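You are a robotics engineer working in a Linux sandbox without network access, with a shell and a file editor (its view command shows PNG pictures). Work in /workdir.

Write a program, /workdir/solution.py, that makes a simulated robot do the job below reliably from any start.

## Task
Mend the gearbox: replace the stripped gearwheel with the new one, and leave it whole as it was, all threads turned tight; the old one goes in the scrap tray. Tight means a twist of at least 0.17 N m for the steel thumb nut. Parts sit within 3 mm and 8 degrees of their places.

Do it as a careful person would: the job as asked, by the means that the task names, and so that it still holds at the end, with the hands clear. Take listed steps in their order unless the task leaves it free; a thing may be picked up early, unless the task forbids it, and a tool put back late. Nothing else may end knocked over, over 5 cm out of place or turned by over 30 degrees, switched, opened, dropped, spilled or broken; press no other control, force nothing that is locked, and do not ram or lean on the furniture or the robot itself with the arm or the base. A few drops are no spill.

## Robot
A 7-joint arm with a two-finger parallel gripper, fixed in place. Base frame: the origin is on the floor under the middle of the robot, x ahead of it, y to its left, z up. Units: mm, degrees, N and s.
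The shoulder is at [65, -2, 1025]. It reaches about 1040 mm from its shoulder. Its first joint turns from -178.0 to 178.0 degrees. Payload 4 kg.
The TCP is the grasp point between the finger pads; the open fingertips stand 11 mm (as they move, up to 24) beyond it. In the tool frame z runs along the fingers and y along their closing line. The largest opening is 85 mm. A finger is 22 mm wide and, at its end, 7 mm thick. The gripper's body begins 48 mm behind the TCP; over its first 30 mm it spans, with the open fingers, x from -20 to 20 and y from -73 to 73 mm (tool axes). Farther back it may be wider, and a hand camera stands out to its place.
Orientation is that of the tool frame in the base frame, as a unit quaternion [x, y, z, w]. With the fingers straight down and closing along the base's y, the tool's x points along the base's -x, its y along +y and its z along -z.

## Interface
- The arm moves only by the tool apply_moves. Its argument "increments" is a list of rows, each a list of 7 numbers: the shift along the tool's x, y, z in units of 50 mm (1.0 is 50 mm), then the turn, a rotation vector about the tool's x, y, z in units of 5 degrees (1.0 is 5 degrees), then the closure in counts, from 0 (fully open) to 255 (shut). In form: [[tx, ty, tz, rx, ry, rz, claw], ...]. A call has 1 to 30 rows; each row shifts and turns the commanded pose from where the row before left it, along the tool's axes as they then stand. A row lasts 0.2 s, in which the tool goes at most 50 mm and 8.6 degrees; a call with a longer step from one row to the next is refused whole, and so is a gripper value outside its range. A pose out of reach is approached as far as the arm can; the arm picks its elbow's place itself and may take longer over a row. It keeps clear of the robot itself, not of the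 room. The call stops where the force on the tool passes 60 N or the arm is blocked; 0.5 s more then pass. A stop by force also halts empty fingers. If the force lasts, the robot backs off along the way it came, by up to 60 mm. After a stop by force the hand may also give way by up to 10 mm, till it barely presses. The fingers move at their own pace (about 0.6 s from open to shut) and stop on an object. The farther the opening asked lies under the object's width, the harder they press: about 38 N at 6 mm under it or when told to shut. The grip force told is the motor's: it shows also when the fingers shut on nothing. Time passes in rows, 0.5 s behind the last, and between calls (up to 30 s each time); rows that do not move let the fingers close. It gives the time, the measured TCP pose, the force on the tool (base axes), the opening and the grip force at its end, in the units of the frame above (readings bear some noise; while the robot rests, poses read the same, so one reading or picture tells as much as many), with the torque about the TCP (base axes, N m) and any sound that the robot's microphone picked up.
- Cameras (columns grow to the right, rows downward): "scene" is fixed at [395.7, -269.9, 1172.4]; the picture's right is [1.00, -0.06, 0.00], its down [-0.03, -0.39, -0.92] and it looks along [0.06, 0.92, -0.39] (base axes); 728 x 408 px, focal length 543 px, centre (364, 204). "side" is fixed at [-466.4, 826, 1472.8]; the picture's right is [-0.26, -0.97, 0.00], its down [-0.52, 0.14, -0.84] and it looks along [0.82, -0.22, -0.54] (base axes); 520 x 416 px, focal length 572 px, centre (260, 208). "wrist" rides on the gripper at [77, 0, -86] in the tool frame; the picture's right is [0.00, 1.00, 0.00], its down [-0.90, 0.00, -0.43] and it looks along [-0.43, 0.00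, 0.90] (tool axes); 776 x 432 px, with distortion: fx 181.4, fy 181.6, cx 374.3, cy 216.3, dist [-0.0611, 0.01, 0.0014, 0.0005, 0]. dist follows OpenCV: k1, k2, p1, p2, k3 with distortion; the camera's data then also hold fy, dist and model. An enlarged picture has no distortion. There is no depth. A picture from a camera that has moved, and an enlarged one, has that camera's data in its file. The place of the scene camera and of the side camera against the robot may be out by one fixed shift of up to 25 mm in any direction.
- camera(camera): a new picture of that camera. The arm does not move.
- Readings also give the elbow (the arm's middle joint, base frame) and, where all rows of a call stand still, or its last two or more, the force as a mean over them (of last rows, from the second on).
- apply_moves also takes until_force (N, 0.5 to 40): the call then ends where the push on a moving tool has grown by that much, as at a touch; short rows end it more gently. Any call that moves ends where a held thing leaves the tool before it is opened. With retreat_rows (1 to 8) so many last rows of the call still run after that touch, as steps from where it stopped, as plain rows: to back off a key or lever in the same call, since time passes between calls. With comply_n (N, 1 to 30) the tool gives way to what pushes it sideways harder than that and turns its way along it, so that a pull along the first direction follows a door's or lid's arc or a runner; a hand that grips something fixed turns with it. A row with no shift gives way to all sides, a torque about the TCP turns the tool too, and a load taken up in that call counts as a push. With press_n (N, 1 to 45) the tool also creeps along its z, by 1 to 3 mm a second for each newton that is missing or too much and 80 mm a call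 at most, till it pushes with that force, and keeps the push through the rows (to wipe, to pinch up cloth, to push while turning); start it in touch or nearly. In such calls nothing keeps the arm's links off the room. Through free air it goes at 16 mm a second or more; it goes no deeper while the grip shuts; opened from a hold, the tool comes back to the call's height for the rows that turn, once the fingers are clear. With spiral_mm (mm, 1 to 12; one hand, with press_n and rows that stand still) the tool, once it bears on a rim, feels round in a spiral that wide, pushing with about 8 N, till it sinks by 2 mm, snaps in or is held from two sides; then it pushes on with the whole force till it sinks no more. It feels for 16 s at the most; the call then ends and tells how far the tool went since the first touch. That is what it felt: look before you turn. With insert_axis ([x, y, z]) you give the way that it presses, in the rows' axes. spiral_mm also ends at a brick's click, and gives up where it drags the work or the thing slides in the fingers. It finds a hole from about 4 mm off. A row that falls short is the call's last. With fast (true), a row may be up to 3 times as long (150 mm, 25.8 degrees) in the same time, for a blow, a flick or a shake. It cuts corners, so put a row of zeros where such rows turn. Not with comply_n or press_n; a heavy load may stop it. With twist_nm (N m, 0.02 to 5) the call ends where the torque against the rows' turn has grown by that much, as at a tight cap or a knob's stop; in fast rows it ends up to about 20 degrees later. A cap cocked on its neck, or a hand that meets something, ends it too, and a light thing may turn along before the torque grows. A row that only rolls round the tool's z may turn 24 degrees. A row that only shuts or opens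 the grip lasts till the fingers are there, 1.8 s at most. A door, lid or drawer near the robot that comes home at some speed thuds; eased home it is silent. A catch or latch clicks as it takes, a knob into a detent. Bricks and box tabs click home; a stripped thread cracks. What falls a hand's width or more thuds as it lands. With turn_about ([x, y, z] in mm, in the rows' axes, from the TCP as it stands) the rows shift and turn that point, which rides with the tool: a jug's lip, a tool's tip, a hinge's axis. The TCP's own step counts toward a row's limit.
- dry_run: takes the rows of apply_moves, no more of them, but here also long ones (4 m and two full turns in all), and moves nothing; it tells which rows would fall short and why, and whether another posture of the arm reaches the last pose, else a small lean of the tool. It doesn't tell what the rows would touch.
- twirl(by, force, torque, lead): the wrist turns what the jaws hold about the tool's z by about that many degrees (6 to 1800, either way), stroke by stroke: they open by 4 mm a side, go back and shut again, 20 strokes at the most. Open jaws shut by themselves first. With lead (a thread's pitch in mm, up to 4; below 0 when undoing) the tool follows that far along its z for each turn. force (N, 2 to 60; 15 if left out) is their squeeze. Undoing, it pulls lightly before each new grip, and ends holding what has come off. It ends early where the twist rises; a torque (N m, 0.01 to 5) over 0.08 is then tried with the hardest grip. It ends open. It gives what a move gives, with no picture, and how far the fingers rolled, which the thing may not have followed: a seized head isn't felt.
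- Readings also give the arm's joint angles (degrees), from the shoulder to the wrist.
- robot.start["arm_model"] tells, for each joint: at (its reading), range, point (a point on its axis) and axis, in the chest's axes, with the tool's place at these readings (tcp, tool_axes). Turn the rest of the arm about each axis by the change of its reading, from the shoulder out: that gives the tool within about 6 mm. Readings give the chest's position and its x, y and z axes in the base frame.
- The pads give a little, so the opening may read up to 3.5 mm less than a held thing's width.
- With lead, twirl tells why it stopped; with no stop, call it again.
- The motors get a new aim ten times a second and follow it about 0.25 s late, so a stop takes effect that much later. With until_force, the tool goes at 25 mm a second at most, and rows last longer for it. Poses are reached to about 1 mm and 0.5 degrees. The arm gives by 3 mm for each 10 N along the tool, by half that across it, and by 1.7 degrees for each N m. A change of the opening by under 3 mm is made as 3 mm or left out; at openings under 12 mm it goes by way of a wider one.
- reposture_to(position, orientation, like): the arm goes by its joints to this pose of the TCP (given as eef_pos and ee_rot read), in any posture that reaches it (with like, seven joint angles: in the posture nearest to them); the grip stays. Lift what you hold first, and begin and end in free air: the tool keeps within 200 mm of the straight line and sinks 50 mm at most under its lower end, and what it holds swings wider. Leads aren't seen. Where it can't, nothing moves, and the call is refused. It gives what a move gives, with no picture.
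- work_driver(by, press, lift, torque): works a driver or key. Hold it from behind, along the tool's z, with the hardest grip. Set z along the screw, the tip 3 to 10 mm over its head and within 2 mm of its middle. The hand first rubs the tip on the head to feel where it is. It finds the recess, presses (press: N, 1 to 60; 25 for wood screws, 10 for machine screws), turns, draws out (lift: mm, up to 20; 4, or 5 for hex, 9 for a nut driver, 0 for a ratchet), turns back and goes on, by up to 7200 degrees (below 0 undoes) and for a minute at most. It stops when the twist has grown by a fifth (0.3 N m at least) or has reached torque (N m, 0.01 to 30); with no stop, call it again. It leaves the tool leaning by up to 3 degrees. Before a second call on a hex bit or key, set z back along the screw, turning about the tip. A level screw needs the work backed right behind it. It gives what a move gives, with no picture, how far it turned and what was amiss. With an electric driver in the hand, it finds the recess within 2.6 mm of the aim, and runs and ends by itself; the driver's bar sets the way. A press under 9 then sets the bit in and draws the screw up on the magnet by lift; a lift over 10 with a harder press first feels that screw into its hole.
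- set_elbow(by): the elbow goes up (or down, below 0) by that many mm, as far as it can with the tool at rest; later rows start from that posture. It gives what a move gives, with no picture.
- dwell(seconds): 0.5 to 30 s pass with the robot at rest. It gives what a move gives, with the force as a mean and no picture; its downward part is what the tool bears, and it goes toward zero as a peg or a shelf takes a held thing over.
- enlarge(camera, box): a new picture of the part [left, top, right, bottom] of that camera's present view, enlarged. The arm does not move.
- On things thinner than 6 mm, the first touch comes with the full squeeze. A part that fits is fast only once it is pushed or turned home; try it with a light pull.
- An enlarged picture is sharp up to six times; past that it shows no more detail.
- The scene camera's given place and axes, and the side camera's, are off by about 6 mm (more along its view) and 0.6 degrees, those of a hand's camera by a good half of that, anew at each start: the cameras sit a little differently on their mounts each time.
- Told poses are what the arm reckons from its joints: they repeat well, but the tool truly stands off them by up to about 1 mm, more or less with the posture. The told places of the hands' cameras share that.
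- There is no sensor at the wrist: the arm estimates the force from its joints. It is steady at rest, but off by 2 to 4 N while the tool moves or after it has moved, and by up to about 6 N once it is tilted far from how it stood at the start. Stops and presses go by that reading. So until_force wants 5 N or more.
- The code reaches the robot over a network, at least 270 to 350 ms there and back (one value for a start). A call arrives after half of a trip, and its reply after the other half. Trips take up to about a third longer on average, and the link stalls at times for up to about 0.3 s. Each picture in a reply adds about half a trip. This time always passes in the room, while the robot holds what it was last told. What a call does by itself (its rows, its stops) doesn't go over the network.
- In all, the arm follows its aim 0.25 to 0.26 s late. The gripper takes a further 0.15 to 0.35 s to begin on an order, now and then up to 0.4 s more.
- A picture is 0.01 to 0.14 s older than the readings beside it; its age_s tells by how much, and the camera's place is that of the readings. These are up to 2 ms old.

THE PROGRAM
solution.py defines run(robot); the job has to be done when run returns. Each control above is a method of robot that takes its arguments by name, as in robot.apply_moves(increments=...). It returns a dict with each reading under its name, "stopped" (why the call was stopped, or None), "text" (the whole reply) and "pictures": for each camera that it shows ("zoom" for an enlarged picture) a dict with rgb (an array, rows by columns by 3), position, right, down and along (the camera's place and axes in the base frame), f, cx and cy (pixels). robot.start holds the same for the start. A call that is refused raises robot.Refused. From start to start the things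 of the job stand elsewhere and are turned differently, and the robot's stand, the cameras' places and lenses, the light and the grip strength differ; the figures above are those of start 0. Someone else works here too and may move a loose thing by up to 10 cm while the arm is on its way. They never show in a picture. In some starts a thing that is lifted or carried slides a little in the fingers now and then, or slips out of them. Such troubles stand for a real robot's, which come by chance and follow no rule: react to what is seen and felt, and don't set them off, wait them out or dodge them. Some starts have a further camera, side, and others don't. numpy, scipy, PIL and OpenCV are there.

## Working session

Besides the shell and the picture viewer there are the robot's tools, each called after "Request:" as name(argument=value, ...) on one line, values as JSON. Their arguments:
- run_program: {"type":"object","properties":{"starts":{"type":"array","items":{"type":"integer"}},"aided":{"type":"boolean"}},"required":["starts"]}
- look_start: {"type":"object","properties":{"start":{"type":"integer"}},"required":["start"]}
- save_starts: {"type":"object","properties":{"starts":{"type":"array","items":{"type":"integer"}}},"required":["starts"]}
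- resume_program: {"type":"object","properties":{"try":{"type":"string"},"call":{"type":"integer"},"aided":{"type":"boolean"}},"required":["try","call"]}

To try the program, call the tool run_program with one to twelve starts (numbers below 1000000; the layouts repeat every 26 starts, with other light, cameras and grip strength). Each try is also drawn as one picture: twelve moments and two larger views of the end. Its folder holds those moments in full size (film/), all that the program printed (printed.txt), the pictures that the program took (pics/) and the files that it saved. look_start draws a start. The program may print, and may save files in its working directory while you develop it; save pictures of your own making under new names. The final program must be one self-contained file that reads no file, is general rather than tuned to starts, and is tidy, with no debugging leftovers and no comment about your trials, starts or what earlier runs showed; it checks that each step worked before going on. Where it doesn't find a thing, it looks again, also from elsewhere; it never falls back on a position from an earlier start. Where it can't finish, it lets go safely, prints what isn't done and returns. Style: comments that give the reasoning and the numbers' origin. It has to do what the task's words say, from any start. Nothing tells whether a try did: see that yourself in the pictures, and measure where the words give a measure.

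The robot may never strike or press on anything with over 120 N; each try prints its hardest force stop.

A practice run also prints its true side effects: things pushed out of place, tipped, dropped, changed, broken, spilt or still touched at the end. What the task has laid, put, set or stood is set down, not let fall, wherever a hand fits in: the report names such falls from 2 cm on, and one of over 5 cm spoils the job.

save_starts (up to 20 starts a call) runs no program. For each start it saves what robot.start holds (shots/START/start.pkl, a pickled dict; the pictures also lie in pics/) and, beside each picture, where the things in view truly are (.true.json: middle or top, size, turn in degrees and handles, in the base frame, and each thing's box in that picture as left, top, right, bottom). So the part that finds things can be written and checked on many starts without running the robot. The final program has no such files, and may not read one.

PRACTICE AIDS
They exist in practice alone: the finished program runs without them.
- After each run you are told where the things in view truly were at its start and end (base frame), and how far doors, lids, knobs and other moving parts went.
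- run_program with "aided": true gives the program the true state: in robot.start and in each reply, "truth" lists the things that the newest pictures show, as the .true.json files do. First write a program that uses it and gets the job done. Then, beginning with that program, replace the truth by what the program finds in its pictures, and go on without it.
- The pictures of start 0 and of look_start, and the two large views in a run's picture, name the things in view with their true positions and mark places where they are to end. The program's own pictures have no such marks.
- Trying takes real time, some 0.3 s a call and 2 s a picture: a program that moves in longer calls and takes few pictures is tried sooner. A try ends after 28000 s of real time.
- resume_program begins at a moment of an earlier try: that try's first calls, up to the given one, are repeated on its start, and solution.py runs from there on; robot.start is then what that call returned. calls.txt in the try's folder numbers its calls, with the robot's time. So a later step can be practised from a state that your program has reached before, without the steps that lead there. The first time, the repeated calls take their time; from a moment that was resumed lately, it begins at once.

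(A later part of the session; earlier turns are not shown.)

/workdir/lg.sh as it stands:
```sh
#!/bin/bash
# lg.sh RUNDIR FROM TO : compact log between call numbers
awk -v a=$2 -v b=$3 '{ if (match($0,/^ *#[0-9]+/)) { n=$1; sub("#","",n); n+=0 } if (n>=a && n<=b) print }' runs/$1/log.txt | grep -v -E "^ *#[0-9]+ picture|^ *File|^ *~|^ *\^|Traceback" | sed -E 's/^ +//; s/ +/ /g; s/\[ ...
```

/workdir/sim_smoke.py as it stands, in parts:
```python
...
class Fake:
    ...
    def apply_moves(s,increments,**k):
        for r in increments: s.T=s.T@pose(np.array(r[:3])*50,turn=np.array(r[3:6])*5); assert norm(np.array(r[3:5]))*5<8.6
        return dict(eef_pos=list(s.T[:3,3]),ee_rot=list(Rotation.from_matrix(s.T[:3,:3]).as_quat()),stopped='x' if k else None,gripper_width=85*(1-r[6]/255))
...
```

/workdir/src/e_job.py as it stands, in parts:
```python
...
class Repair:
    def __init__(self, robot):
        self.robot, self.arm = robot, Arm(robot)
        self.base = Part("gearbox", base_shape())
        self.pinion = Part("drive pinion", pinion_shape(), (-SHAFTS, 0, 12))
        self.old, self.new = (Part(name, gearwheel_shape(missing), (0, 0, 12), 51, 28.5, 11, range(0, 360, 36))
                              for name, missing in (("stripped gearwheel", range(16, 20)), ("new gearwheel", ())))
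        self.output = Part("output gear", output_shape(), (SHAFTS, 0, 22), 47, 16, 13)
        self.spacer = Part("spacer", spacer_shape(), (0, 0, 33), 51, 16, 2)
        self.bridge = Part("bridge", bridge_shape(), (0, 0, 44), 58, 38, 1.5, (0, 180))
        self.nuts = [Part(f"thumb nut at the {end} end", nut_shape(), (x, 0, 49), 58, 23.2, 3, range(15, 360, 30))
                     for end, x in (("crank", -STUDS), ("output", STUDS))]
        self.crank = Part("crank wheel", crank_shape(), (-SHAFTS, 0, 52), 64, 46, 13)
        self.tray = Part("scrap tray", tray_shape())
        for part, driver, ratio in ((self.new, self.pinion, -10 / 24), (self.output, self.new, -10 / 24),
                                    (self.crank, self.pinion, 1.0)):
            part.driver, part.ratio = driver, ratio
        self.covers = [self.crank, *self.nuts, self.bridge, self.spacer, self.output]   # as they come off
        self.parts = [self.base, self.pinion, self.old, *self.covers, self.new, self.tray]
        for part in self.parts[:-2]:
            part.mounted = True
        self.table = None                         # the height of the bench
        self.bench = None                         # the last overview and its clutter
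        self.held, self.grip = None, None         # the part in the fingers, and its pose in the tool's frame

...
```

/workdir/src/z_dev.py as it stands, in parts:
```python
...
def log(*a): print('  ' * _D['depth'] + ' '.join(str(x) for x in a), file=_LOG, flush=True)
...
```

View /workdir/pics/m.png

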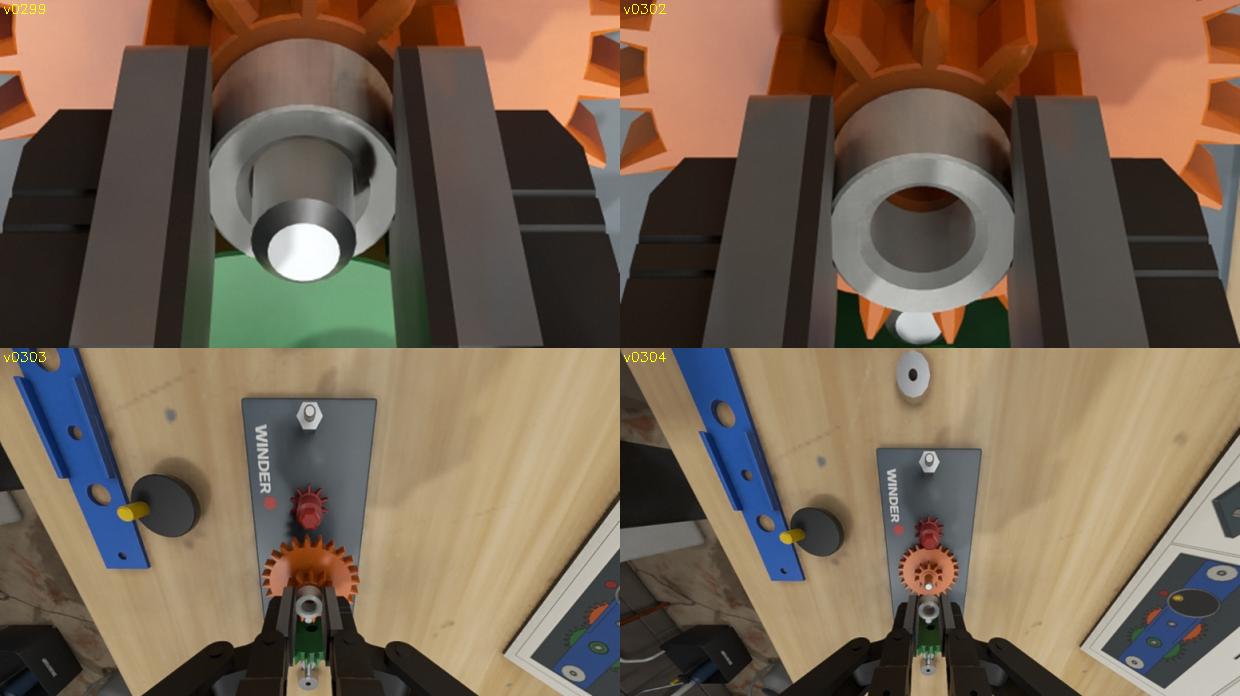

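```bash
cd /workdir && ./lg.sh 012_start6 186 206 190 | grep -v -E "^(> |< sight_(loose|on)|= refine)"; echo ......;  ./lg.sh 012_start6 228 258 190 | grep -v -E "^(> |< sight_(loose|on)|= refine)"
```

```text
#186 t467.9 n11 d[ 88.45 76.69 160.11] r-90.1 pos [458.6, 472.0, 839.7] F [0.4, 0.2, 0.4] Tz 0.11 w 50.4 0.2 j7 60.1 
= search 0.86 n1741 t0.0 box[-0.06 -0.12 0.54] y-0.0 
< sight_gearbox 0.14454155699127738
= search 0.99 n100 t0.0 box[-0.96 -0.01 34.47] y0.0 
< grasp_pose t180.0 box[-0.96 -0.01 60.47] y-180.0
#189 t471.2 n1 d[ 0.78 -0.04 -0.62] r0.1 pos [458.1, 472.6, 840.3] F [0.1, -0.1, -1.1] Tz 0.07 w 28.3 0.0 j7 59.8 
#190 t473.6 n8 d[-0.15 0.06 39.47] r0.1 uf10 pos [458.6, 471.9, 800.7] F [-0.7, -0.2, -0.1] Tz 0.13 w 28.3 0.1 j7 58.8 
#191 t475.1 n1 d[-0. -0. 0.] r0.0 pos [458.6, 472.3, 801.4] F [0.0, -0.5, 1.9] Tz -0.05 w 16.0 32.6 j7 58.3 
= search 0.97 n68 t0.0 box[-1.68 0.2 34.47] y0.0 
#193 t477.6 n9 d[ -0. -0.01 -41.84] r0.0 uf12 pos [457.2, 471.7, 812.4] F [-2.4, -1.6, -4.5] Tz 0.03 w 16.0 33.1 j7 58.8 stopped in row 6: force
!! Mishap it sticks
< free_spot t179.9 box[ 4.57 -92.26 26.36] y180.0
#194 t479.8 n3 d[ -0.01 -0.02 -30.5 ] r0.0 pos [458.4, 471.3, 841.5] F [-0.6, 1.5, -0.8] Tz 0.11 w 16.0 32.9 j7 59.9 
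#195 t482.2 n4 d[ -5.43 -91.7 -0.4 ] r0.0 pos [397.5, 404.1, 843.1] F [0.4, 1.1, -0.8] Tz -0.02 w 16.0 32.6 j7 50.7 
#196 t485.9 n14 d[-0.19 -0.3 68.08] r-0.0 uf10 pos [397.5, 404.2, 774.0] F [-0.1, 0.2, 0.3] Tz 0.28 w 16.0 32.5 j7 47.6 
#197 t488.3 n10 d[-0.01 -0.01 13.74] r0.0 uf6 pos [397.8, 404.2, 768.4] F [-0.6, 0.1, 0.4] Tz 0.02 w 16.0 32.8 j7 47.4 stopped in row 8: force
#198 t489.9 n1 d[ 0. -0. 0.] r-0.0 pos [397.8, 404.2, 768.4] F [-0.6, 0.1, -0.1] Tz 0.02 w 28.0 0.1 j7 47.4 
#199 t491.8 n5 d[ 0.04 0.09 -72.1 ] r0.0 pos [397.7, 404.0, 840.2] F [0.2, 0.8, -1.1] Tz -0.12 w 28.0 0.1 j7 51.2 
#200 t492.8 n1 d[ 0.66 0.65 -0.09] r-0.1 pos [397.8, 404.9, 840.6] F [-0.2, 1.1, -1.1] Tz 0.03 w 28.0 0.1 j7 51.3 
TRUE drive pinion (427.0, 502.0, 778.0) -45.0 0 [752.0, 804.0]
TRUE shaft spacer (397.0, 405.0, 745.0) -45.0 0 [740.0, 750.0]
TRUE output gear (486.0, 442.0, 778.0) -46.0 0 [762.0, 794.0]
TRUE stripped gearwheel (458.0, 473.0, 762.0) -45.0 0 [752.0, 773.0]
TRUE gearbox base (456.0, 472.0, 769.0) -45.0 0 [740.0, 798.0]
= search 0.98 n109 t0.0 box[ 4.98 -91.15 -0.02] y0.1 
< grasp_pose t180.0 box[ 4.98 -91.15 25.98] y-179.9
#202 t494.7 n1 d[-1.34 -0.38 0.03] r-0.1 pos [398.8, 403.5, 840.6] F [0.1, 0.8, -0.6] Tz -0.06 w 28.0 0.1 j7 51.4 
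#203 t498.5 n15 d[ 0.12 -0.07 74.04] r-0.1 uf10 pos [398.2, 403.6, 766.9] F [-1.0, 0.5, -0.2] Tz 0.18 w 28.0 0.1 j7 48.0 
#204 t499.9 n1 d[0. 0. 0.] r0.0 pos [398.2, 403.4, 766.7] F [-1.0, 0.4, -0.2] Tz 0.19 w 16.0 32.5 j7 47.9 
= search 0.91 n86 t0.0 box[ 4.56 -91.19 -0.02] y0.1 
#206 t504.6 n16 d[ -0.01 -0.03 -76.13] r0.0 uf12 pos [398.7, 403.6, 844.4] F [-0.2, 0.4, -1.9] Tz -0.22 w 16.0 31.7 j7 52.1 
< grip [ 0.44 0.19 26.26] axis [ -0.04 -0.05 -57.3 ] yaw -179.61
< free_spot t179.9 box[ 4.42 -92.17 26.24] y-180.0
......
#228 t546.9 n5 d[ -0.23 0.03 -62.99] r0.0 pos [431.5, 365.6, 840.7] F [-0.6, 1.4, -1.5] Tz -0.02 w 28.0 0.1 j7 57.1 
#229 t547.9 n1 d[-0.22 0.46 0.24] r-0.1 pos [431.3, 365.7, 839.8] F [-0.7, 0.9, -1.2] Tz -0.03 w 28.0 0.0 j7 57.1 
TRUE shaft spacer (486.0, 442.0, 757.0) -45.0 0 [752.0, 762.0]
TRUE output gear (430.0, 368.0, 756.0) -45.0 0 [740.0, 772.0]
= search 0.91 n507 t0.0 box[ 55.22 -92.23 0.57] y15.1 
#231 t551.2 n4 d[56.19 92.05 -0.05] r-0.0 pos [458.1, 469.7, 840.3] F [-0.5, 0.5, 0.7] Tz -0.02 w 28.0 0.0 j7 61.3 
= search 0.82 n1086 t0.0 box[ 0.08 -0.36 0.15] y-0.1 
< sight_gearbox 0.5860963114815267
= search 0.79 n499 t0.0 box[ 0.05 0.14 11.78] y-0.1 
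< grasp_pose t180.0 box[ 0.05 0.14 46.43] y179.9
#234 t556.4 n1 d[ 0.29 -0.15 -0.01] r0.2 pos [457.9, 469.8, 840.1] F [-0.4, 0.5, 0.7] Tz -0.01 w 40.9 0.0 j7 61.3 
#235 t559.5 n11 d[ 0.33 0.06 53.59] r0.1 uf10 pos [457.7, 470.2, 785.5] F [0.1, 1.9, 0.7] Tz 0.23 w 40.9 0.2 j7 59.2 
#236 t561.0 n1 d[ 0. -0. 0.] r0.0 pos [457.7, 470.2, 786.0] F [0.1, 1.9, 0.8] Tz 0.22 w 28.3 29.3 j7 59.2 
TRUE stripped gearwheel (458.0, 473.0, 763.0) -45.0 0 [752.0, 773.0]
= search 0.81 n356 t0.0 box[ 0.04 0.23 11.78] y0.0 
#238 t565.0 n13 d[ -0.05 -0.12 -64.31] r-0.0 uf12 pos [457.7, 469.9, 849.4] F [-0.1, 1.1, -1.3] Tz -0.09 w 28.3 29.1 j7 61.4 
< grip [ 0.47 0.18 34.32] axis [ -0.11 -0.22 -57.3 ] yaw -179.92
#239 t568.2 n11 d[321.66 -13.21 -0.53] r0.0 pos [222.4, 689.2, 849.9] F [-0.3, 0.0, -0.6] Tz 0.12 w 28.3 29.4 j7 49.0 
TRUE stripped gearwheel (223.0, 692.0, 827.0) -45.0 0 [816.0, 838.0]
= search 0.98 n204 t0.0 box[-349.9 33.44 0.44] y178.9 
#241 t572.9 n2 d[20.63 33.74 -2.72] r-0.0 pos [230.9, 728.6, 853.4] F [0.7, 0.0, 0.1] Tz 0.08 w 28.3 28.9 j7 48.5 
#242 t576.5 n13 d[-5.04 -7.65 62.57] r-0.1 uf10 pos [231.2, 727.7, 790.8] F [0.8, 1.4, 0.7] Tz 0.22 w 28.3 29.6 j7 45.4 
#243 t579.3 n10 d[-1.05 -1.64 13.83] r0.0 uf6 pos [231.1, 727.7, 781.2] F [-1.3, 0.1, 5.3] Tz 0.1 w 28.3 29.2 j7 45.7 
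!! Mishap there is nothing under it
< free_spot t179.8 box[-125.59 -96.05 34.76] y-179.9
#244 t581.4 n6 d[ 5.71 8.94 -75.5 ] r0.0 pos [230.9, 727.6, 853.9] F [-0.4, 1.0, -2.1] Tz -0.06 w 28.3 29.5 j7 48.4 
#245 t584.0 n9 d[-215.68 -116.55 -12.43] r-0.0 pos [299.4, 491.8, 848.9] F [-0.1, 1.8, -1.1] Tz 0.02 w 28.3 29.2 j7 40.8 
#246 t587.7 n14 d[-0.02 0.46 67.12] r0.0 uf10 pos [299.4, 492.2, 781.4] F [-0.7, 0.9, 0.4] Tz 0.27 w 28.3 29.4 j7 38.5 
#247 t590.5 n10 d[ 0.03 0.04 13.58] r-0.0 uf6 pos [300.7, 491.6, 772.7] F [-0.3, 1.8, 0.3] Tz 0.15 w 28.3 29.0 j7 38.0 stopped in row 9: force
#248 t591.8 n1 d[-0. 0. 0.] r-0.0 pos [300.7, 491.7, 772.7] F [-0.4, 1.9, 0.2] Tz 0.15 w 40.3 0.0 j7 38.0 
#249 t593.6 n5 d[ -0.22 -0.11 -67.36] r-0.0 pos [300.3, 491.5, 840.5] F [-1.0, 0.7, -0.5] Tz -0.03 w 40.3 0.0 j7 41.1 
#250 t594.7 n1 d[-0. 0.29 0.13] r0.2 pos [300.1, 492.7, 840.0] F [-1.2, 0.8, -0.9] Tz -0.03 w 40.0 0.0 j7 41.2 
TRUE stripped gearwheel (301.0, 495.0, 750.0) -45.0 0 [740.0, 761.0]
= search 0.86 n574 t0.0 box[-126.28 -95.95 0.44] y0.0 
< grasp_pose t180.0 box[-126.28 -95.95 35.09] y-180.0
#252 t599.5 n1 d[ 0.56 -0.02 -0.02] r0.0 pos [300.2, 492.6, 840.1] F [-1.2, 0.8, -0.9] Tz -0.03 w 40.0 0.1 j7 41.2 
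#253 t602.9 n13 d[ 0.07 -0.04 64.92] r0.0 uf10 pos [299.6, 492.5, 774.7] F [-0.2, 0.2, -0.1] Tz 0.13 w 40.0 0.0 j7 39.0 
#254 t604.4 n1 d[-0. 0. 0.] r-0.0 pos [299.8, 492.4, 775.2] F [-0.6, 0.4, 0.0] Tz 0.14 w 28.3 29.4 j7 39.0 
TRUE stripped gearwheel (300.0, 495.0, 751.0) -45.0 0 [740.0, 761.0]
= search 0.84 n456 t0.0 box[-126.39 -95.99 0.44] y0.1 
#256 t609.1 n16 d[ 0.21 -0.17 -75.81] r0.0 uf12 pos [300.4, 492.3, 850.6] F [0.2, 1.1, -1.7] Tz -0.1 w 28.3 29.5 j7 41.9 
< grip [-0.25 0.28 34.72] axis [ 0.29 -0.26 -57.3 ] yaw -179.95
#257 t611.7 n8 d[194.4 83.11 0.04] r0.1 pos [223.3, 689.8, 851.1] F [0.6, -0.7, -0.8] Tz -0.05 w 28.3 29.6 j7 49.2 
TRUE stripped gearwheel (224.0, 692.0, 826.0) -46.0 0 [815.0, 836.0]
= search 0.98 n204 t0.0 box[-349.83 33.63 0.44] y178.9 
```

```bash
cd /workdir; F='^(> |< sight_(loose|on))'; ./lg.sh 012_start6 291 303 190 | grep -v -E "$F"; echo ......;  ./lg.sh 012_start9 305 314 230 | grep -v -E "$F"; echo .....; ./lg.sh 012_start3 231 235 330 | grep -v -E "$F"; echo ....; ./lg.sh 012_start19 304 308 190 | grep -v -E "$F" | head -16
```

```text
#291 t688.6 n1 d[-0. 0. 0.] r-0.0 pos [430.6, 367.1, 776.6] F [0.9, 0.4, -0.1] Tz 0.19 w 16.0 26.2 j7 55.7 
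TRUE output gear (430.0, 367.0, 756.0) -45.0 0 [740.0, 772.0]
= search 0.79 n247 t0.0 box[ 55.31 -91.8 0.25] y30.4 
#293 t693.5 n16 d[ -0.05 -0.01 -75.4 ] r-0.0 uf12 pos [430.7, 366.6, 852.9] F [-0.5, 0.3, -1.4] Tz -0.15 w 16.0 25.8 j7 59.9 
< grip [-0.24 0.34 36. ] axis [ -0.14 -0.03 -57.3 ] yaw 149.9
#294 t695.1 n4 d[12.93 91.68 0.18] r0.4 pos [485.6, 440.5, 850.8] F [-0.3, 0.8, -0.9] Tz 0.14 w 16.0 26.0 j7 66.0 
TRUE output gear (487.0, 441.0, 832.0) -51.0 0 [816.0, 848.0]
= refine 0.21 n281 t0.2 box[41.82 -0.89 74.54] y30.0 
= search 0.54 n256 t0.5 box[43.57 0. 74.71] y30.1 
!! Mishap it hangs askew in the fingers
< free_spot t179.9 box[ 55.67 -92.31 36.25] y179.9
#296 t697.7 n4 d[-13.87 -91.72 -0.34] r-0.0 pos [431.4, 365.6, 852.8] F [-0.1, 2.0, -1.0] Tz -0.01 w 16.0 25.6 j7 59.4 
#297 t701.4 n14 d[ 0.39 0.05 67.95] r-0.0 uf10 pos [431.5, 366.4, 783.5] F [0.0, 0.6, -0.8] Tz 0.25 w 16.0 25.5 j7 56.3 
#298 t704.0 n10 d[ 0.03 0.01 13.7 ] r-0.0 uf6 pos [431.7, 366.6, 776.2] F [-0.5, 0.7, -0.1] Tz 0.08 w 16.0 25.2 j7 56.0 stopped in row 9: force
#299 t705.6 n1 d[-0. 0. 0.] r-0.0 pos [431.8, 366.6, 776.2] F [-0.4, 0.9, -0.7] Tz 0.09 w 28.0 0.0 j7 56.0 
#300 t707.4 n5 d[ -0.09 -0.09 -64.09] r0.0 pos [431.2, 366.2, 840.4] F [0.0, 0.6, -1.7] Tz -0.04 w 28.0 0.0 j7 59.3 
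#301 t708.5 n1 d[-0.35 0.68 0.03] r-0.2 pos [432.3, 365.7, 840.2] F [-0.4, 0.7, -1.0] Tz 0.03 w 28.0 0.1 j7 59.5 
TRUE output gear (432.0, 367.0, 756.0) -51.0 0 [740.0, 772.0]
= search 0.57 n506 t0.0 box[ 56.79 -91.53 0.25] y41.3 
#303 t712.3 n11 d[ 15.6 -59.72 -159.97] r90.0 pos [364.5, 379.1, 1000.4] F [0.6, 0.1, -0.7] Tz 0.02 w 28.0 0.0 j7 -19.5 
......
= search 0.91 n565 t0.0 box[ 1.89 -165.58 -0.06] y179.9 
< grasp_pose t180.0 box[ 1.89 -165.58 24.14] y179.9
#306 t700.5 n1 d[-0.4 0.05 -0.06] r0.1 pos [342.5, 213.9, 839.7] F [0.2, -0.7, 1.8] Tz -0.23 w 49.9 0.0 j7 48.3 
#307 t704.6 n16 d[-0.09 -0.12 75.88] r0.0 uf10 pos [342.0, 213.7, 764.8] F [-1.0, -0.6, 1.2] Tz -0.08 w 49.9 0.1 j7 37.5 
#308 t706.8 n1 d[-0. 0. 0.] r0.0 pos [342.2, 213.6, 765.1] F [-1.2, -0.5, 1.1] Tz -0.09 w 38.1 37.1 j7 37.4 
TRUE gear bridge (343.0, 214.0, 746.0) -45.0 0 [740.0, 752.0]
= search 0.87 n475 t0.0 box[ 1.73 -165.47 -0.06] y179.9 
#310 t709.3 n16 d[ -0.04 0.02 -76.76] r0.0 uf12 pos [342.4, 213.2, 788.2] F [-2.8, -1.3, 3.1] Tz -0.27 w 27.5 0.0 j7 41.0 stopped in row 5: the held thing left the tool; the commanded pose is now the measured one
!! Mishap it slipped out of the fingers
#311 t710.9 n1 d[0. 0. 0.] r-0.0 pos [342.5, 213.1, 788.1] F [-2.9, -1.4, 3.1] Tz -0.27 w 49.6 0.0 j7 41.1 
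#312 t712.5 n4 d[ -0.03 0.07 -51.93] r0.0 pos [341.8, 212.8, 840.3] F [-0.4, -0.9, 0.6] Tz 0.0 w 49.6 0.0 j7 48.5 
#313 t713.6 n1 d[-0.47 0.28 0.06] r0.0 pos [342.8, 213.1, 840.1] F [0.2, -0.1, 0.7] Tz -0.16 w 49.6 0.2 j7 48.7 
TRUE gear bridge (343.0, 213.0, 746.0) -46.0 0 [740.0, 752.0]
= search 0.94 n567 t0.0 box[ 2.2 -165.41 -0.06] y-0.4 
< grasp_pose t180.0 box[ 2.2 -165.41 24.14] y179.6
.....
#231 t564.3 n1 d[-4.75 -8.79 -0.15] r-0.0 pos [278.7, 649.6, 850.8] F [1.3, -0.7, 1.6] Tz -0.03 w 28.5 22.9 j7 51.2 
#232 t567.7 n13 d[ 0.06 -0.01 64.29] r0.0 uf10 pos [278.9, 649.3, 787.1] F [0.4, -1.0, 2.7] Tz 0.14 w 28.5 22.5 j7 49.6 
#233 t570.5 n10 d[ 0.01 -0.02 14.06] r-0.0 uf6 pos [279.2, 650.4, 779.5] F [0.6, -1.1, 7.7] Tz -0.02 w 28.5 22.4 j7 49.5 
!! Mishap the arm did not get there (out of reach)
< free_spot t179.8 box[-135.77 -82.02 34.64] y179.9
#234 t572.3 n5 d[ -0.02 0.32 -71.91] r-0.0 pos [279.1, 649.8, 845.2] F [-1.1, -0.8, 0.4] Tz 0.06 w 28.5 22.4 j7 51.4 
!! Mishap the arm did not get there (out of reach)
#235 t579.1 n30 d[ 0.05 -0.12 44.58] r-0.0 uf6 pos [278.3, 649.8, 799.9] F [0.8, -0.7, 0.6] Tz -0.08 w 28.5 22.6 j7 50.2 
....
#304 t737.0 n5 d[ 99.55 103.16 0.13] r0.0 pos [563.6, 437.5, 839.0] F [-0.3, 0.0, 0.0] Tz -0.06 w 38.0 44.7 j7 80.3 
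TRUE gear bridge (564.0, 437.0, 823.0) -45.0 0 [817.0, 829.0]
= refine 0.85 n488 t0.3 box[-0.01 -0.04 76.19] y0.0 
= search 0.89 n497 t0.3 box[-0.13 -0.03 76.27] y0.0 
< grip [ 0.07 0.13 23.32] axis [ -0.08 0.19 -57.3 ] yaw 179.94
= search 0.96 n183 t0.0 box[-0.27 0.01 -0.09] y-0.1 
= refine 0.96 n183 t0.0 box[-0.27 0.01 -0.07] y-0.1 
= search 0.95 n183 t0.0 box[-0.23 -0.06 0.16] y-0.1 
= refine 0.95 n183 t0.0 box[-0.23 -0.06 0.2 ] y-0.1 
= search 0.93 n183 t0.0 box[-0.21 0.02 0.3 ] y-0.1 
= refine 0.93 n183 t0.0 box[-0.18 0.01 0.38] y-0.2 
!! Mishap the gearbox is not where it was
< free_spot t179.8 box[ -97.96 -166.21 23.06] y179.9
```

```bash
cd /workdir
cat > stats.py <<'E'
import sys,re,glob
for d in sorted(glob.glob(f'runs/{sys.argv[1]}_start*')):
    out=[];cur=None
    for l in open(d+'/log.txt'):
        s=l.strip()
        if s.startswith('> mount'): cur=[s[8:].split(' [')[0].replace('thumb nut at the ','nut ')[:7],0,0]; out.append(cur)
        elif s.startswith('> rub') and cur: cur[2]+=1
        elif s.startswith('> check_grip') and cur: cur[1]+=1
    print(d[5:], ' '.join(f'{a}:{b}/{c}' for a,b,c in out))
E
python3 stats.py 012; for s in 0 5 15 19 22 9; do awk '/> scrap/{f=1} f&&/until_force.: 6/{print; exit}' runs/012_start$s/log.txt | sed -E 's/ +/ /g' | cut -c1-190; done; echo; for s in 0 22 9 3 6; do grep -A1 -E "> sight_on_shaft (spacer|bridge|crank|thumb)" -A4 runs/012_start$s/log.txt | grep -E "= search|> sight_on" | sed -E 's/ +/ /g; s/\[rt [0-9]+\]//; s/\[[-0-9. ]+\] y[-0-9.]+ t[0-9.]+ box//; s/cpu.*//; s/> sight_on_shaft//; s/thumb nut at the/nut/; s/= search//' | paste - - | tail -6 | tr -d '\t' | paste -sd'|' ; done
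```

```text
012_start0 new gea:1/0 output :1/0 spacer:1/1 bridge:1/0 nut out:1/0 nut cra:1/0 crank w:1/0
012_start15 new gea:1/0 output :1/0 spacer:1/0 bridge:1/0
012_start19 new gea:1/0 output :1/0 spacer:1/1 bridge:1/0 bridge:1/0 bridge:1/0 bridge:1/0 bridge:1/0 bridge:1/0 bridge:1/0 bridge:1/0
012_start22 new gea:1/0 output :1/0 spacer:1/0 bridge:1/0 nut out:1/0 nut cra:1/0 crank w:1/1
012_start3 new gea:1/0 output :1/0 spacer:1/1 bridge:1/0 nut out:1/0 nut cra:1/0 crank w:1/0
012_start5 new gea:1/0 output :1/0 spacer:1/0 spacer:1/0 bridge:1/0
012_start6 new gea:1/0 output :1/0 output :1/0 output :1/0 spacer:1/0 bridge:1/0 bridge:1/0 bridge:1/1 nut out:1/0 nut cra:1/0 crank w:1/1
012_start9 new gea:1/0 output :1/0 output :1/0 spacer:1/0 bridge:1/0 nut out:1/0 nut cra:1/0 crank w:1/0
 #245 t620.4 n10 d[-0.19 -0.52 14.02] r-0.0 {'until_force': 6} pos [341.7, 661.6, 780.0] F [-0.7, 0.7, 1.1] Tz 0.06 w 28.4 37.2 j7 56.8 stopped in row 10: the force on the tool changed by as
 #224 t572.7 n10 d[-0.06 -0.01 14.42] r0.0 {'until_force': 6} pos [307.9, 555.8, 778.5] F [-0.6, 1.1, 1.4] Tz 0.37 w 28.5 41.0 j7 44.2 stopped in row 10: the force on the tool changed by as 
 #223 t545.1 n10 d[-0.98 -1.65 13.63] r-0.0 {'until_force': 6} pos [239.7, 720.6, 781.2] F [0.0, -0.6, -2.0] Tz 0.01 w 28.3 32.9 j7 45.8 stopped in row 10: the force on the tool changed by a
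 #234 t584.7 n10 d[-0.03 -0.01 14.08] r0.0 {'until_force': 6} pos [327.6, 552.1, 777.6] F [-1.6, -0.4, 1.0] Tz 0.35 w 28.3 44.4 j7 52.0 stopped in row 10: the force on the tool changed by as
 #224 t535.1 n10 d[-0.01 -0.01 14.01] r-0.0 {'until_force': 6} pos [139.3, 601.7, 779.0] F [1.9, -1.3, 0.4] Tz 0.09 w 28.4 40.0 j7 28.6 stopped in row 10: the force on the tool changed by as
 #228 t544.5 n10 d[ 0. -0.01 13.97] r0.0 {'until_force': 6} pos [265.0, 527.1, 777.9] F [0.5, -2.4, 2.8] Tz -0.01 w 28.5 36.6 j7 30.4 stopped in row 10: the force on the tool changed by as m

  spacer   0.99 n100 [-0.09 0.14 32.82] y2.4 |  bridge   0.90 n529 [ 0.46 0.52 43.85] y0.1 |  nut output end   0.91 n199 [94.16 -0.02 50.29] y15.1 |  nut crank end   0.92 n197 [-94.88 0. 49.06] y-9.8 |  crank wheel   0.90 n408 [-42.82 0.18 51.55] y3.5 |  nut output end   0.90 n200 [94.11 -0.07 50.5 ] y-13.6 
  spacer   0.99 n100 [-0.06 -0.01 32.9 ] y-2.9 |  bridge   0.93 n527 [-0.44 0.3 43.61] y0.0 |  nut output end   0.98 n198 [94.12 0.14 50.17] y-10.4 |  nut crank end   0.91 n200 [-94.83 1.04 49.16] y-7.0 |  crank wheel   0.91 n400 [-42.5 0.48 51.67] y-1.1 |  nut output end   0.92 n204 [94.13 0.16 50.6 ] y-8.0 
  spacer   0.98 n100 [-1.03 0.01 34.18] y-2.9 |  bridge   0.88 n513 [ 0.21 0.59 43.88] y0.2 |  nut output end   0.96 n203 [94.75 0.03 48.77] y0.1 |  nut crank end   0.90 n198 [-94.96 0.94 49.02] y13.9 |  crank wheel   0.87 n400 [-42.61 0.76 51.53] y-5.9 |  nut output end   0.94 n204 [94.11 0.34 50.28] y-0.3 
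  spacer   0.99 n100 [-0.07 0.16 33.09] y0.1 |  bridge   0.90 n526 [-0.11 0.06 43.73] y0.1 |  nut output end   0.96 n204 [94.84 0.03 49.09] y-4.6 |  nut crank end   0.89 n205 [-94.18 0. 50.38] y5.1 |  crank wheel   0.88 n400 [-42.25 -0.11 51.55] y-8.8 |  nut output end   0.89 n204 [94.89 -0.08 48.91] y-4.6 
  spacer   0.99 n101 [-0.99 0.16 34.24] y0.3 |  bridge   0.92 n524 [-0.25 0.16 43.81] y-0.0 |  nut output end   0.92 n198 [94.44 0.35 49.4 ] y-12.2 |  nut crank end   0.89 n202 [-94.98 0.97 49.19] y-8.0 |  crank wheel   0.86 n410 [-42.95 0.58 51.34] y8.1 |  nut output end   0.87 n204 [94.45 0.39 49.4 ] y-8.7 
```

```bash
cd /workdir && F='^(> (f|g|p|sight_g|r)|< sight_(loose|on)|< grasp)'; grep -n "> mount output" runs/012_start9/log.txt runs/012_start6/log.txt -A1 | grep -o -E "start[0-9]+|#[0-9]+" | paste -sd' '; ./lg.sh 012_start9 255 268 170 | grep -v -E "$F"; echo ....;  ./lg.sh 012_start6 303 324 170 | grep -v -E "$F|^#"
```

```text
start9 start9 #260 start9 start9 #276 start6 start6 #294 start6 start6 #312 start6 start6 #328
#255 t602.6 n1 d[-0.2 -0.01 -0.06] r-0.2 pos [473.9, 127.6, 839.9] F [-1.6, -1.0, 0.1] Tz -0.01 w 28.2 0.0 j7 71.0 
#256 t606.1 n13 d[ 0.03 -0. 63.1 ] r-0.0 uf10 pos [474.2, 127.9, 775.7] F [-1.5, -0.1, 0.8] Tz -0.14 w 28.2 0.1 j7 65.6 
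#257 t607.6 n1 d[-0. -0. 0.] r-0.0 pos [474.4, 127.9, 776.1] F [-1.4, -0.1, 0.9] Tz -0.15 w 16.0 24.7 j7 65.6 
TRUE output gear (474.0, 128.0, 756.0) -45.0 0 [740.0, 772.0]
= search 0.74 n268 t0.0 box[ 154.94 -131.82 -0.02] y15.3 
#259 t612.3 n16 d[ -0. 0. -75.8] r0.0 uf12 pos [474.1, 127.4, 851.8] F [-1.8, -1.5, 0.1] Tz -0.17 w 16.0 24.5 j7 72.1 
< grip [ 0.18 0.06 36.1 ] axis [ 0.01 0.05 -57.3 ] yaw 164.94
> mount output gear 
#260 t614.3 n6 d[112.13 132.61 -0.07] r0.2 pos [489.0, 300.0, 851.1] F [-1.1, -0.4, 1.1] Tz -0.05 w 16.0 23.0 j7 62.5 
> check_grip 
TRUE output gear (489.0, 301.0, 826.0) -45.0 0 [810.0, 843.0]
= refine 0.25 n261 t0.2 box[43.42 -0.23 75.04] y15.2 
= search 0.87 n284 t0.1 box[42.35 0.44 70.52] y15.1 
< grip [ 1.18 0.83 40.62] axis [ -0.09 0.05 -57.3 ] yaw 165.06
= search 0.84 n1474 t0.0 box[-0.06 0.07 0.1 ] y-0.0 
= refine 0.84 n1475 t0.0 box[-0.06 0.06 0.11] y-0.0 
< sight_gearbox 0.1543912930656045
> sight_on_shaft new gearwheel 
= search 0.80 n594 t0.0 box[-0.11 0.35 12.19] y-0.2 
#264 t621.2 n5 d[-0.63 -0.67 21.18] r-0.0 uf10 pos [488.7, 300.2, 830.4] F [-1.7, -2.0, 3.1] Tz 0.0 w 16.0 25.9 j7 61.6 
#265 t626.4 n22 d[ 0.03 -0.02 31.92] r-0.0 uf6 pos [488.3, 300.9, 804.1] F [-1.9, -1.1, 2.8] Tz -0.03 w 16.0 25.3 j7 60.4 stopped in row 22: force
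#266 t627.9 n1 d[0. 0. 0.] r0.0 pos [488.4, 300.9, 804.1] F [-1.7, -1.1, 2.3] Tz -0.04 w 28.2 0.0 j7 60.4 
#267 t629.4 n3 d[ -0.02 0.01 -36.07] r0.0 pos [488.4, 300.0, 840.4] F [-0.1, -1.0, 0.8] Tz -0.01 w 28.2 0.1 j7 62.4 
#268 t630.5 n1 d[1.8 1.16 0.07] r0.2 pos [488.6, 302.4, 840.0] F [-0.5, -1.9, 1.3] Tz -0.12 w 28.2 0.2 j7 61.9 
....
> candidates output gear 
= search 0.94 n477 t0.0 box[ 57.36 -91.35 0.25] y54.0 
= search 0.23 n441 t0.0 box[-419.19 -226.14 0.25] y48.5 
= search 0.26 n255 t0.0 box[-320.61 -14.04 0.25] y49.0 
< candidates 1 items
> sight_loose output gear t0.0 box[ 57.36 -91.35 0.25] y54.0 12 
= search 0.89 n506 t0.0 box[ 56.86 -91.8 0.25] y54.1 
= search 0.78 n270 t0.0 box[ 56.52 -91.12 0.25] y54.5 
< grip [ 0.22 0.31 37.4 ] axis [ -0.06 0.1 -57.3 ] yaw 119.73
> mount output gear 
> check_grip 
TRUE output gear (487.0, 441.0, 832.0) -46.0 0 [816.0, 848.0]
= refine 0.37 n271 t0.2 box[42.18 -0.56 76.05] y59.7 
= search 0.85 n263 t0.2 box[43.01 -0.14 76.04] y59.4 
< grip [-0.72 0.7 37.42] axis [ 0.09 0.1 -57.3 ] yaw 120.14
TRUE output gear (486.0, 441.0, 832.0) -46.0 0 [816.0, 848.0]
= search 0.81 n1443 t0.0 box[ 0.37 -0.23 0.15] y-0.1 
= refine 0.81 n1447 t0.0 box[ 0.37 -0.23 0.14] y-0.1 
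< sight_gearbox 0.45394497852235544
> sight_on_shaft new gearwheel 
= search 0.79 n593 t0.0 box[-0.81 0.06 12.11] y0.1 
TRUE output gear (486.0, 442.0, 778.0) -45.0 0 [762.0, 794.0]
= search 0.82 n1520 t0.0 box[-0.28 0.15 -0.39] y0.0 
= refine 0.83 n1516 t0.0 box[-0.28 0.15 -0.41] y0.0 
< sight_gearbox 0.609303594752186
> sight_on_shaft output gear 
= search 0.86 n474 t0.0 box[41.61 -0.23 23.76] y0.0 
```

```bash
cd /workdir
cat > solution.py <<'E'
import numpy as np
def run(robot):
    def mv(dz=0, rz=0, n=1, c=228, **k):
        L = robot.apply_moves(increments=[[0,0,-dz/50/n,0,0,rz/5/n,c]]*n, **k); return L
    def tell(tag, L):
        T = robot.enlarge(camera='wrist', box=[250,150,500,430])['truth']
        print(tag, L['eef_pos'][2], L['contact_force'][2], [(t['name'][:6], t['foot_top_z'], t['tilt']) for t in T if any(s in t['name'] for s in ('gearwheel','spacer','output'))])
    tell('lift6', mv(6, n=2))
    tell('lift12', mv(6, n=2))
    tell('roll', mv(0, 24, n=3))
    tell('roll', mv(0, -24, n=3))
    tell('down', mv(-12, n=3))
    tell('lift12', mv(12, n=3))
    tell('press', mv(-15, n=10))
    tell('lift12', mv(15, n=3))
E
```

```text
(no output)
```

Request:
resume_program(try="012_start5", call=299, aided=true)

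```text
start 5: the program ran to its end; ended at 747 s after 16 calls; force stops 0; side effects: gb spacer1 is still touched; picture: runs/013_start5/film.png
truly, at the start (base frame, mm): drive pinion middle [499.0, 432.0, 778.0], turned -45.0 degrees; gearwheel middle [528.0, 226.0, 750.0], turned -155.0 degrees; output gear middle [559.0, 372.0, 778.0], turned -45.0 degrees; gear bridge middle [529.0, 402.0, 790.0], turned -45.0 degrees; crank wheel middle [499.0, 432.0, 812.0], turned -45.0 degrees; steel thumb nut middle [462.0, 469.0, 796.0], turned -45.0 degrees; steel thumb nut middle [596.0, 334.0, 796.0], turned -45.0 degrees; stripped gearwheel middle [530.0, 403.0, 762.0], turned -45.0 degrees; scrap top [312.0, 564.0, 744.0], turned -23.0 degrees; gearbox base middle [529.0, 402.0, 769.0], turned -45.0 degrees
truly, at the end (base frame, mm): drive pinion middle [499.0, 431.0, 778.0], turned -45.0 degrees; gearwheel middle [528.0, 401.0, 775.0], turned -45.0 degrees; shaft spacer middle [528.0, 401.0, 790.0], turned -45.0 degrees; output gear middle [559.0, 371.0, 788.0], turned -44.0 degrees; gear bridge middle [348.0, 348.0, 746.0], turned -45.0 degrees; crank wheel middle [424.0, 355.0, 760.0], turned -43.0 degrees; steel thumb nut middle [413.0, 500.0, 747.0], turned -45.0 degrees; steel thumb nut middle [644.0, 287.0, 747.0], turned 165.0 degrees; stripped gearwheel middle [309.0, 558.0, 754.0], turned -45.0 degrees; scrap top [312.0, 564.0, 744.0], turned -23.0 degrees; gearbox base middle [529.0, 401.0, 769.0], turned -45.0 degrees; scrap tray middle [312.0, 564.0, 754.0], turned -23.0 degrees; gearbox leaflet middle [728.0, 694.0, 873.0], turned -54.0 degrees
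lift6 807.7 -0.2 [('gearwh', [757.0, 780.0], 2), ('shaft ', [779.0, 790.0], 0), ('output', [764.0, 799.0], 3), ('stripp', [744.0, 765.0], 0)]
lift12 813.1 0.3 [('gearwh', [763.0, 786.0], 2), ('shaft ', [785.0, 796.0], 0), ('output', [769.0, 806.0], 4), ('stripp', [744.0, 765.0], 0)]
roll 812.9 0.1 [('gearwh', [763.0, 786.0], 2), ('shaft ', [785.0, 795.0], 0), ('output', [768.0, 806.0], 4), ('stripp', [744.0, 765.0], 0)]
roll 813.2 1.3 [('gearwh', [763.0, 786.0], 1), ('shaft ', [785.0, 795.0], 0), ('output', [769.0, 806.0], 4), ('stripp', [744.0, 765.0], 0)]
down 801.7 2.2 [('gearwh', [752.0, 773.0], 0), ('shaft ', [773.0, 784.0], 0), ('output', [762.0, 794.0], 0), ('stripp', [744.0, 765.0], 0)]
lift12 813.5 0.5 [('gearwh', [752.0, 773.0], 0), ('shaft ', [785.0, 796.0], 0), ('output', [762.0, 794.0], 0), ('stripp', [744.0, 765.0], 0)]
press 800.9 6.5 [('gearwh', [752.0, 773.0], 0), ('shaft ', [773.0, 783.0], 0), ('output', [762.0, 794.0], 0), ('stripp', [744.0, 765.0], 0)]
lift12 813.1 1.6 [('gearwh', [764.0, 785.0], 0), ('shaft ', [785.0, 795.0], 0), ('output', [770.0, 807.0], 4), ('stripp', [744.0, 765.0], 0)]
```

```bash
cd /workdir
cat > solution.py <<'E'
import numpy as np
def run(robot):
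    def mv(dz=0, rz=0, n=1, c=228, **k):
        L = robot.apply_moves(increments=[[0,0,-dz/50/n,0,0,rz/5/n,c]]*n, **k); return L
    def tell(tag, L):
        T = robot.enlarge(camera='wrist', box=[250,150,500,430])['truth']
        print(tag, L['eef_pos'], L['contact_force'], [(t['name'][:4], t['foot_top_z'][0], t['tilt']) for t in T if any(s in t['name'] for s in ('stripped','spacer','output','base'))])
    tell('lift5', mv(5, n=1, until_force=12))
    tell('lift10', mv(5, n=1, until_force=12))
    tell('lift15', mv(5, n=1, until_force=12))
    tell('lift20', mv(5, n=1, until_force=12))
E
```

```text
(no output)
```

Request:
resume_program(try="012_start6", call=192, aided=true)

```text
start 6: the program ran to its end; ended at 483 s after 8 calls; force stops 0; side effects: gb spacer1 is still touched; picture: runs/014_start6/film.png
truly, at the start (base frame, mm): drive pinion middle [428.0, 502.0, 778.0], turned -45.0 degrees; gearwheel middle [534.0, 226.0, 750.0], turned 43.0 degrees; shaft spacer middle [458.0, 472.0, 778.0], turned -45.0 degrees; output gear middle [488.0, 442.0, 778.0], turned -45.0 degrees; gear bridge middle [458.0, 472.0, 790.0], turned -45.0 degrees; crank wheel middle [428.0, 502.0, 812.0], turned -45.0 degrees; steel thumb nut middle [391.0, 540.0, 796.0], turned -45.0 degrees; steel thumb nut middle [525.0, 405.0, 796.0], turned -45.0 degrees; stripped gearwheel middle [460.0, 474.0, 762.0], turned -45.0 degrees; scrap top [234.0, 743.0, 744.0], turned -46.0 degrees; gearbox base middle [458.0, 472.0, 769.0], turned -45.0 degrees
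truly, at the end (base frame, mm): drive pinion middle [426.0, 502.0, 778.0], turned -44.0 degrees; gearwheel middle [534.0, 226.0, 750.0], turned 43.0 degrees; shaft spacer middle [458.0, 472.0, 796.0], turned -45.0 degrees; output gear middle [488.0, 442.0, 778.0], turned -45.0 degrees; gear bridge middle [341.0, 352.0, 746.0], turned -45.0 degrees; crank wheel middle [352.0, 426.0, 760.0], turned -44.0 degrees; steel thumb nut middle [341.0, 569.0, 747.0], turned -46.0 degrees; steel thumb nut middle [573.0, 358.0, 747.0], turned 165.0 degrees; stripped gearwheel middle [458.0, 474.0, 762.0], turned -44.0 degrees; scrap top [234.0, 743.0, 744.0], turned -46.0 degrees; gearbox base middle [457.0, 472.0, 769.0], turned -44.0 degrees; gearbox leaflet middle [691.0, 645.0, 873.0], turned -60.0 degrees; scrap tray middle [234.0, 743.0, 754.0], turned -46.0 degrees
lift5 [458.5, 472.0, 805.3] [-0.5, 1.0, -2.0] [('shaf', 777.0, 0), ('outp', 763.0, 3), ('stri', 756.0, 0), ('gear', 740.0, 0)]
lift10 [458.8, 471.8, 810.1] [1.2, 0.4, -4.2] [('shaf', 782.0, 1), ('outp', 766.0, 3), ('stri', 760.0, 2), ('gear', 740.0, 0)]
lift15 [458.7, 471.8, 812.5] [1.5, 2.8, -8.9] [('shaf', 784.0, 0), ('outp', 767.0, 4), ('stri', 761.0, 3), ('gear', 740.0, 0)]
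lift20 [458.9, 471.6, 819.2] [0.4, 0.7, -0.3] [('shaf', 790.0, 2), ('outp', 762.0, 0), ('stri', 752.0, 0), ('gear', 740.0, 0)]
```

```bash
cd /workdir
cat > solution.py <<'E'
import numpy as np
def run(robot):
    rng = np.random.default_rng(0)
    C = lambda w: 255*(1-w/85)
    def mv(dz=0, rz=0, n=1, w=9, dx=0, dy=0, **k):
        return robot.apply_moves(increments=[[dx/50/n,dy/50/n,-dz/50/n,0,0,rz/5/n,C(w)]]*n, **k)
    def gear():
        T = robot.enlarge(camera='wrist', box=[330,250,420,340])['truth']
        return int([t['foot_top_z'][0] for t in T if 'stripped' in t['name']][0] - 752)
    def rock(axis, a):
        rows = []
        for s in (1, -1, -1, 1):
            r = [0]*6+[C(9)]; r[3+axis] = s*a/5/2; rows += [r, r, [0]*6+[C(9)]]
        return robot.apply_moves(increments=rows, turn_about=[0,0,21])
    mv(w=28); mv(-1.5, w=28, dx=-1)
    for w in (9, 13.5):
        o = []
        for i in range(8):
            dx, dy = rng.uniform(-1, 1), rng.uniform(-.6, .6)
            mv(3, w=28, dx=dx, dy=dy); a = mv(-3, w=28); b = mv(w=w); mv(5, w=w)
            o.append(f"({dx:.1f},{dy:.1f},F{b['contact_force'][2]-a['contact_force'][2]:.1f}):{gear()}")
            mv(-4.5, w=w); mv(w=28); mv(-.5, w=28, dx=-dx, dy=-dy)
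        print('grasp', w, *o)
    for name in ('downup', 'rocky', 'rockx', 'regrasp'):
        o = []
        for i in range(4):
            mv(); mv(-2.5); mv(7.5, n=2); g = gear()
            if name == 'downup': mv(-5); mv(5)
            if name == 'rocky': rock(1, 3)
            if name == 'rockx': rock(0, 3)
            if name == 'regrasp': mv(-4.5); mv(w=24); mv(); mv(4.5)
            o.append(f'{g}>{gear()}')
            mv(-4.5); mv(w=28); mv(-.5, w=28)
        print(name, *o)
E
```

```text
(no output)
```

Request:
resume_program(try="012_start6", call=192, aided=true)

```text
start 6: the program ran to its end; ended at 806 s after 290 calls; force stops 0; side effects: none; picture: runs/015_start6/film.png
truly, at the start (base frame, mm): drive pinion middle [428.0, 502.0, 778.0], turned -45.0 degrees; gearwheel middle [534.0, 226.0, 750.0], turned 43.0 degrees; shaft spacer middle [458.0, 472.0, 778.0], turned -45.0 degrees; output gear middle [488.0, 442.0, 778.0], turned -45.0 degrees; gear bridge middle [458.0, 472.0, 790.0], turned -45.0 degrees; crank wheel middle [428.0, 502.0, 812.0], turned -45.0 degrees; steel thumb nut middle [391.0, 540.0, 796.0], turned -45.0 degrees; steel thumb nut middle [525.0, 405.0, 796.0], turned -45.0 degrees; stripped gearwheel middle [460.0, 474.0, 762.0], turned -45.0 degrees; scrap top [234.0, 743.0, 744.0], turned -46.0 degrees; gearbox base middle [458.0, 472.0, 769.0], turned -45.0 degrees
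truly, at the end (base frame, mm): drive pinion middle [428.0, 502.0, 778.0], turned -45.0 degrees; gearwheel middle [534.0, 226.0, 750.0], turned 43.0 degrees; shaft spacer middle [458.0, 473.0, 778.0], turned -30.0 degrees; output gear middle [488.0, 442.0, 778.0], turned -45.0 degrees; gear bridge middle [341.0, 352.0, 746.0], turned -45.0 degrees; crank wheel middle [352.0, 426.0, 760.0], turned -44.0 degrees; steel thumb nut middle [341.0, 569.0, 747.0], turned -46.0 degrees; steel thumb nut middle [573.0, 358.0, 747.0], turned 165.0 degrees; stripped gearwheel middle [460.0, 474.0, 762.0], turned -46.0 degrees; scrap top [234.0, 743.0, 744.0], turned -46.0 degrees; gearbox base middle [459.0, 472.0, 769.0], turned -45.0 degrees; gearbox leaflet middle [691.0, 645.0, 873.0], turned -60.0 degrees; scrap tray middle [234.0, 743.0, 754.0], turned -46.0 degrees
grasp 9 (0.3,-0.3,F-0.1):0 (-0.9,-0.6,F-0.1):0 (0.6,0.5,F0.9):5 (0.2,0.3,F-0.1):5 (0.1,0.5,F0.0):0 (0.6,-0.6,F-0.2):0 (0.7,-0.6,F-0.3):0 (0.5,-0.4,F0.4):0
grasp 13.5 (0.7,0.0,F0.0):0 (-0.4,-0.1,F-0.1):0 (-0.9,-0.5,F0.5):0 (0.3,0.2,F0.2):0 (0.2,-0.1,F0.0):0 (1.0,0.6,F0.2):0 (0.4,0.2,F1.0):0 (0.4,-0.1,F0.0):0
downup 0>0 0>0 0>0 0>0
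rocky 0>0 0>0 0>0 0>0
rockx 0>0 0>0 0>0 0>0
regrasp 0>0 0>0 0>0 0>0
```

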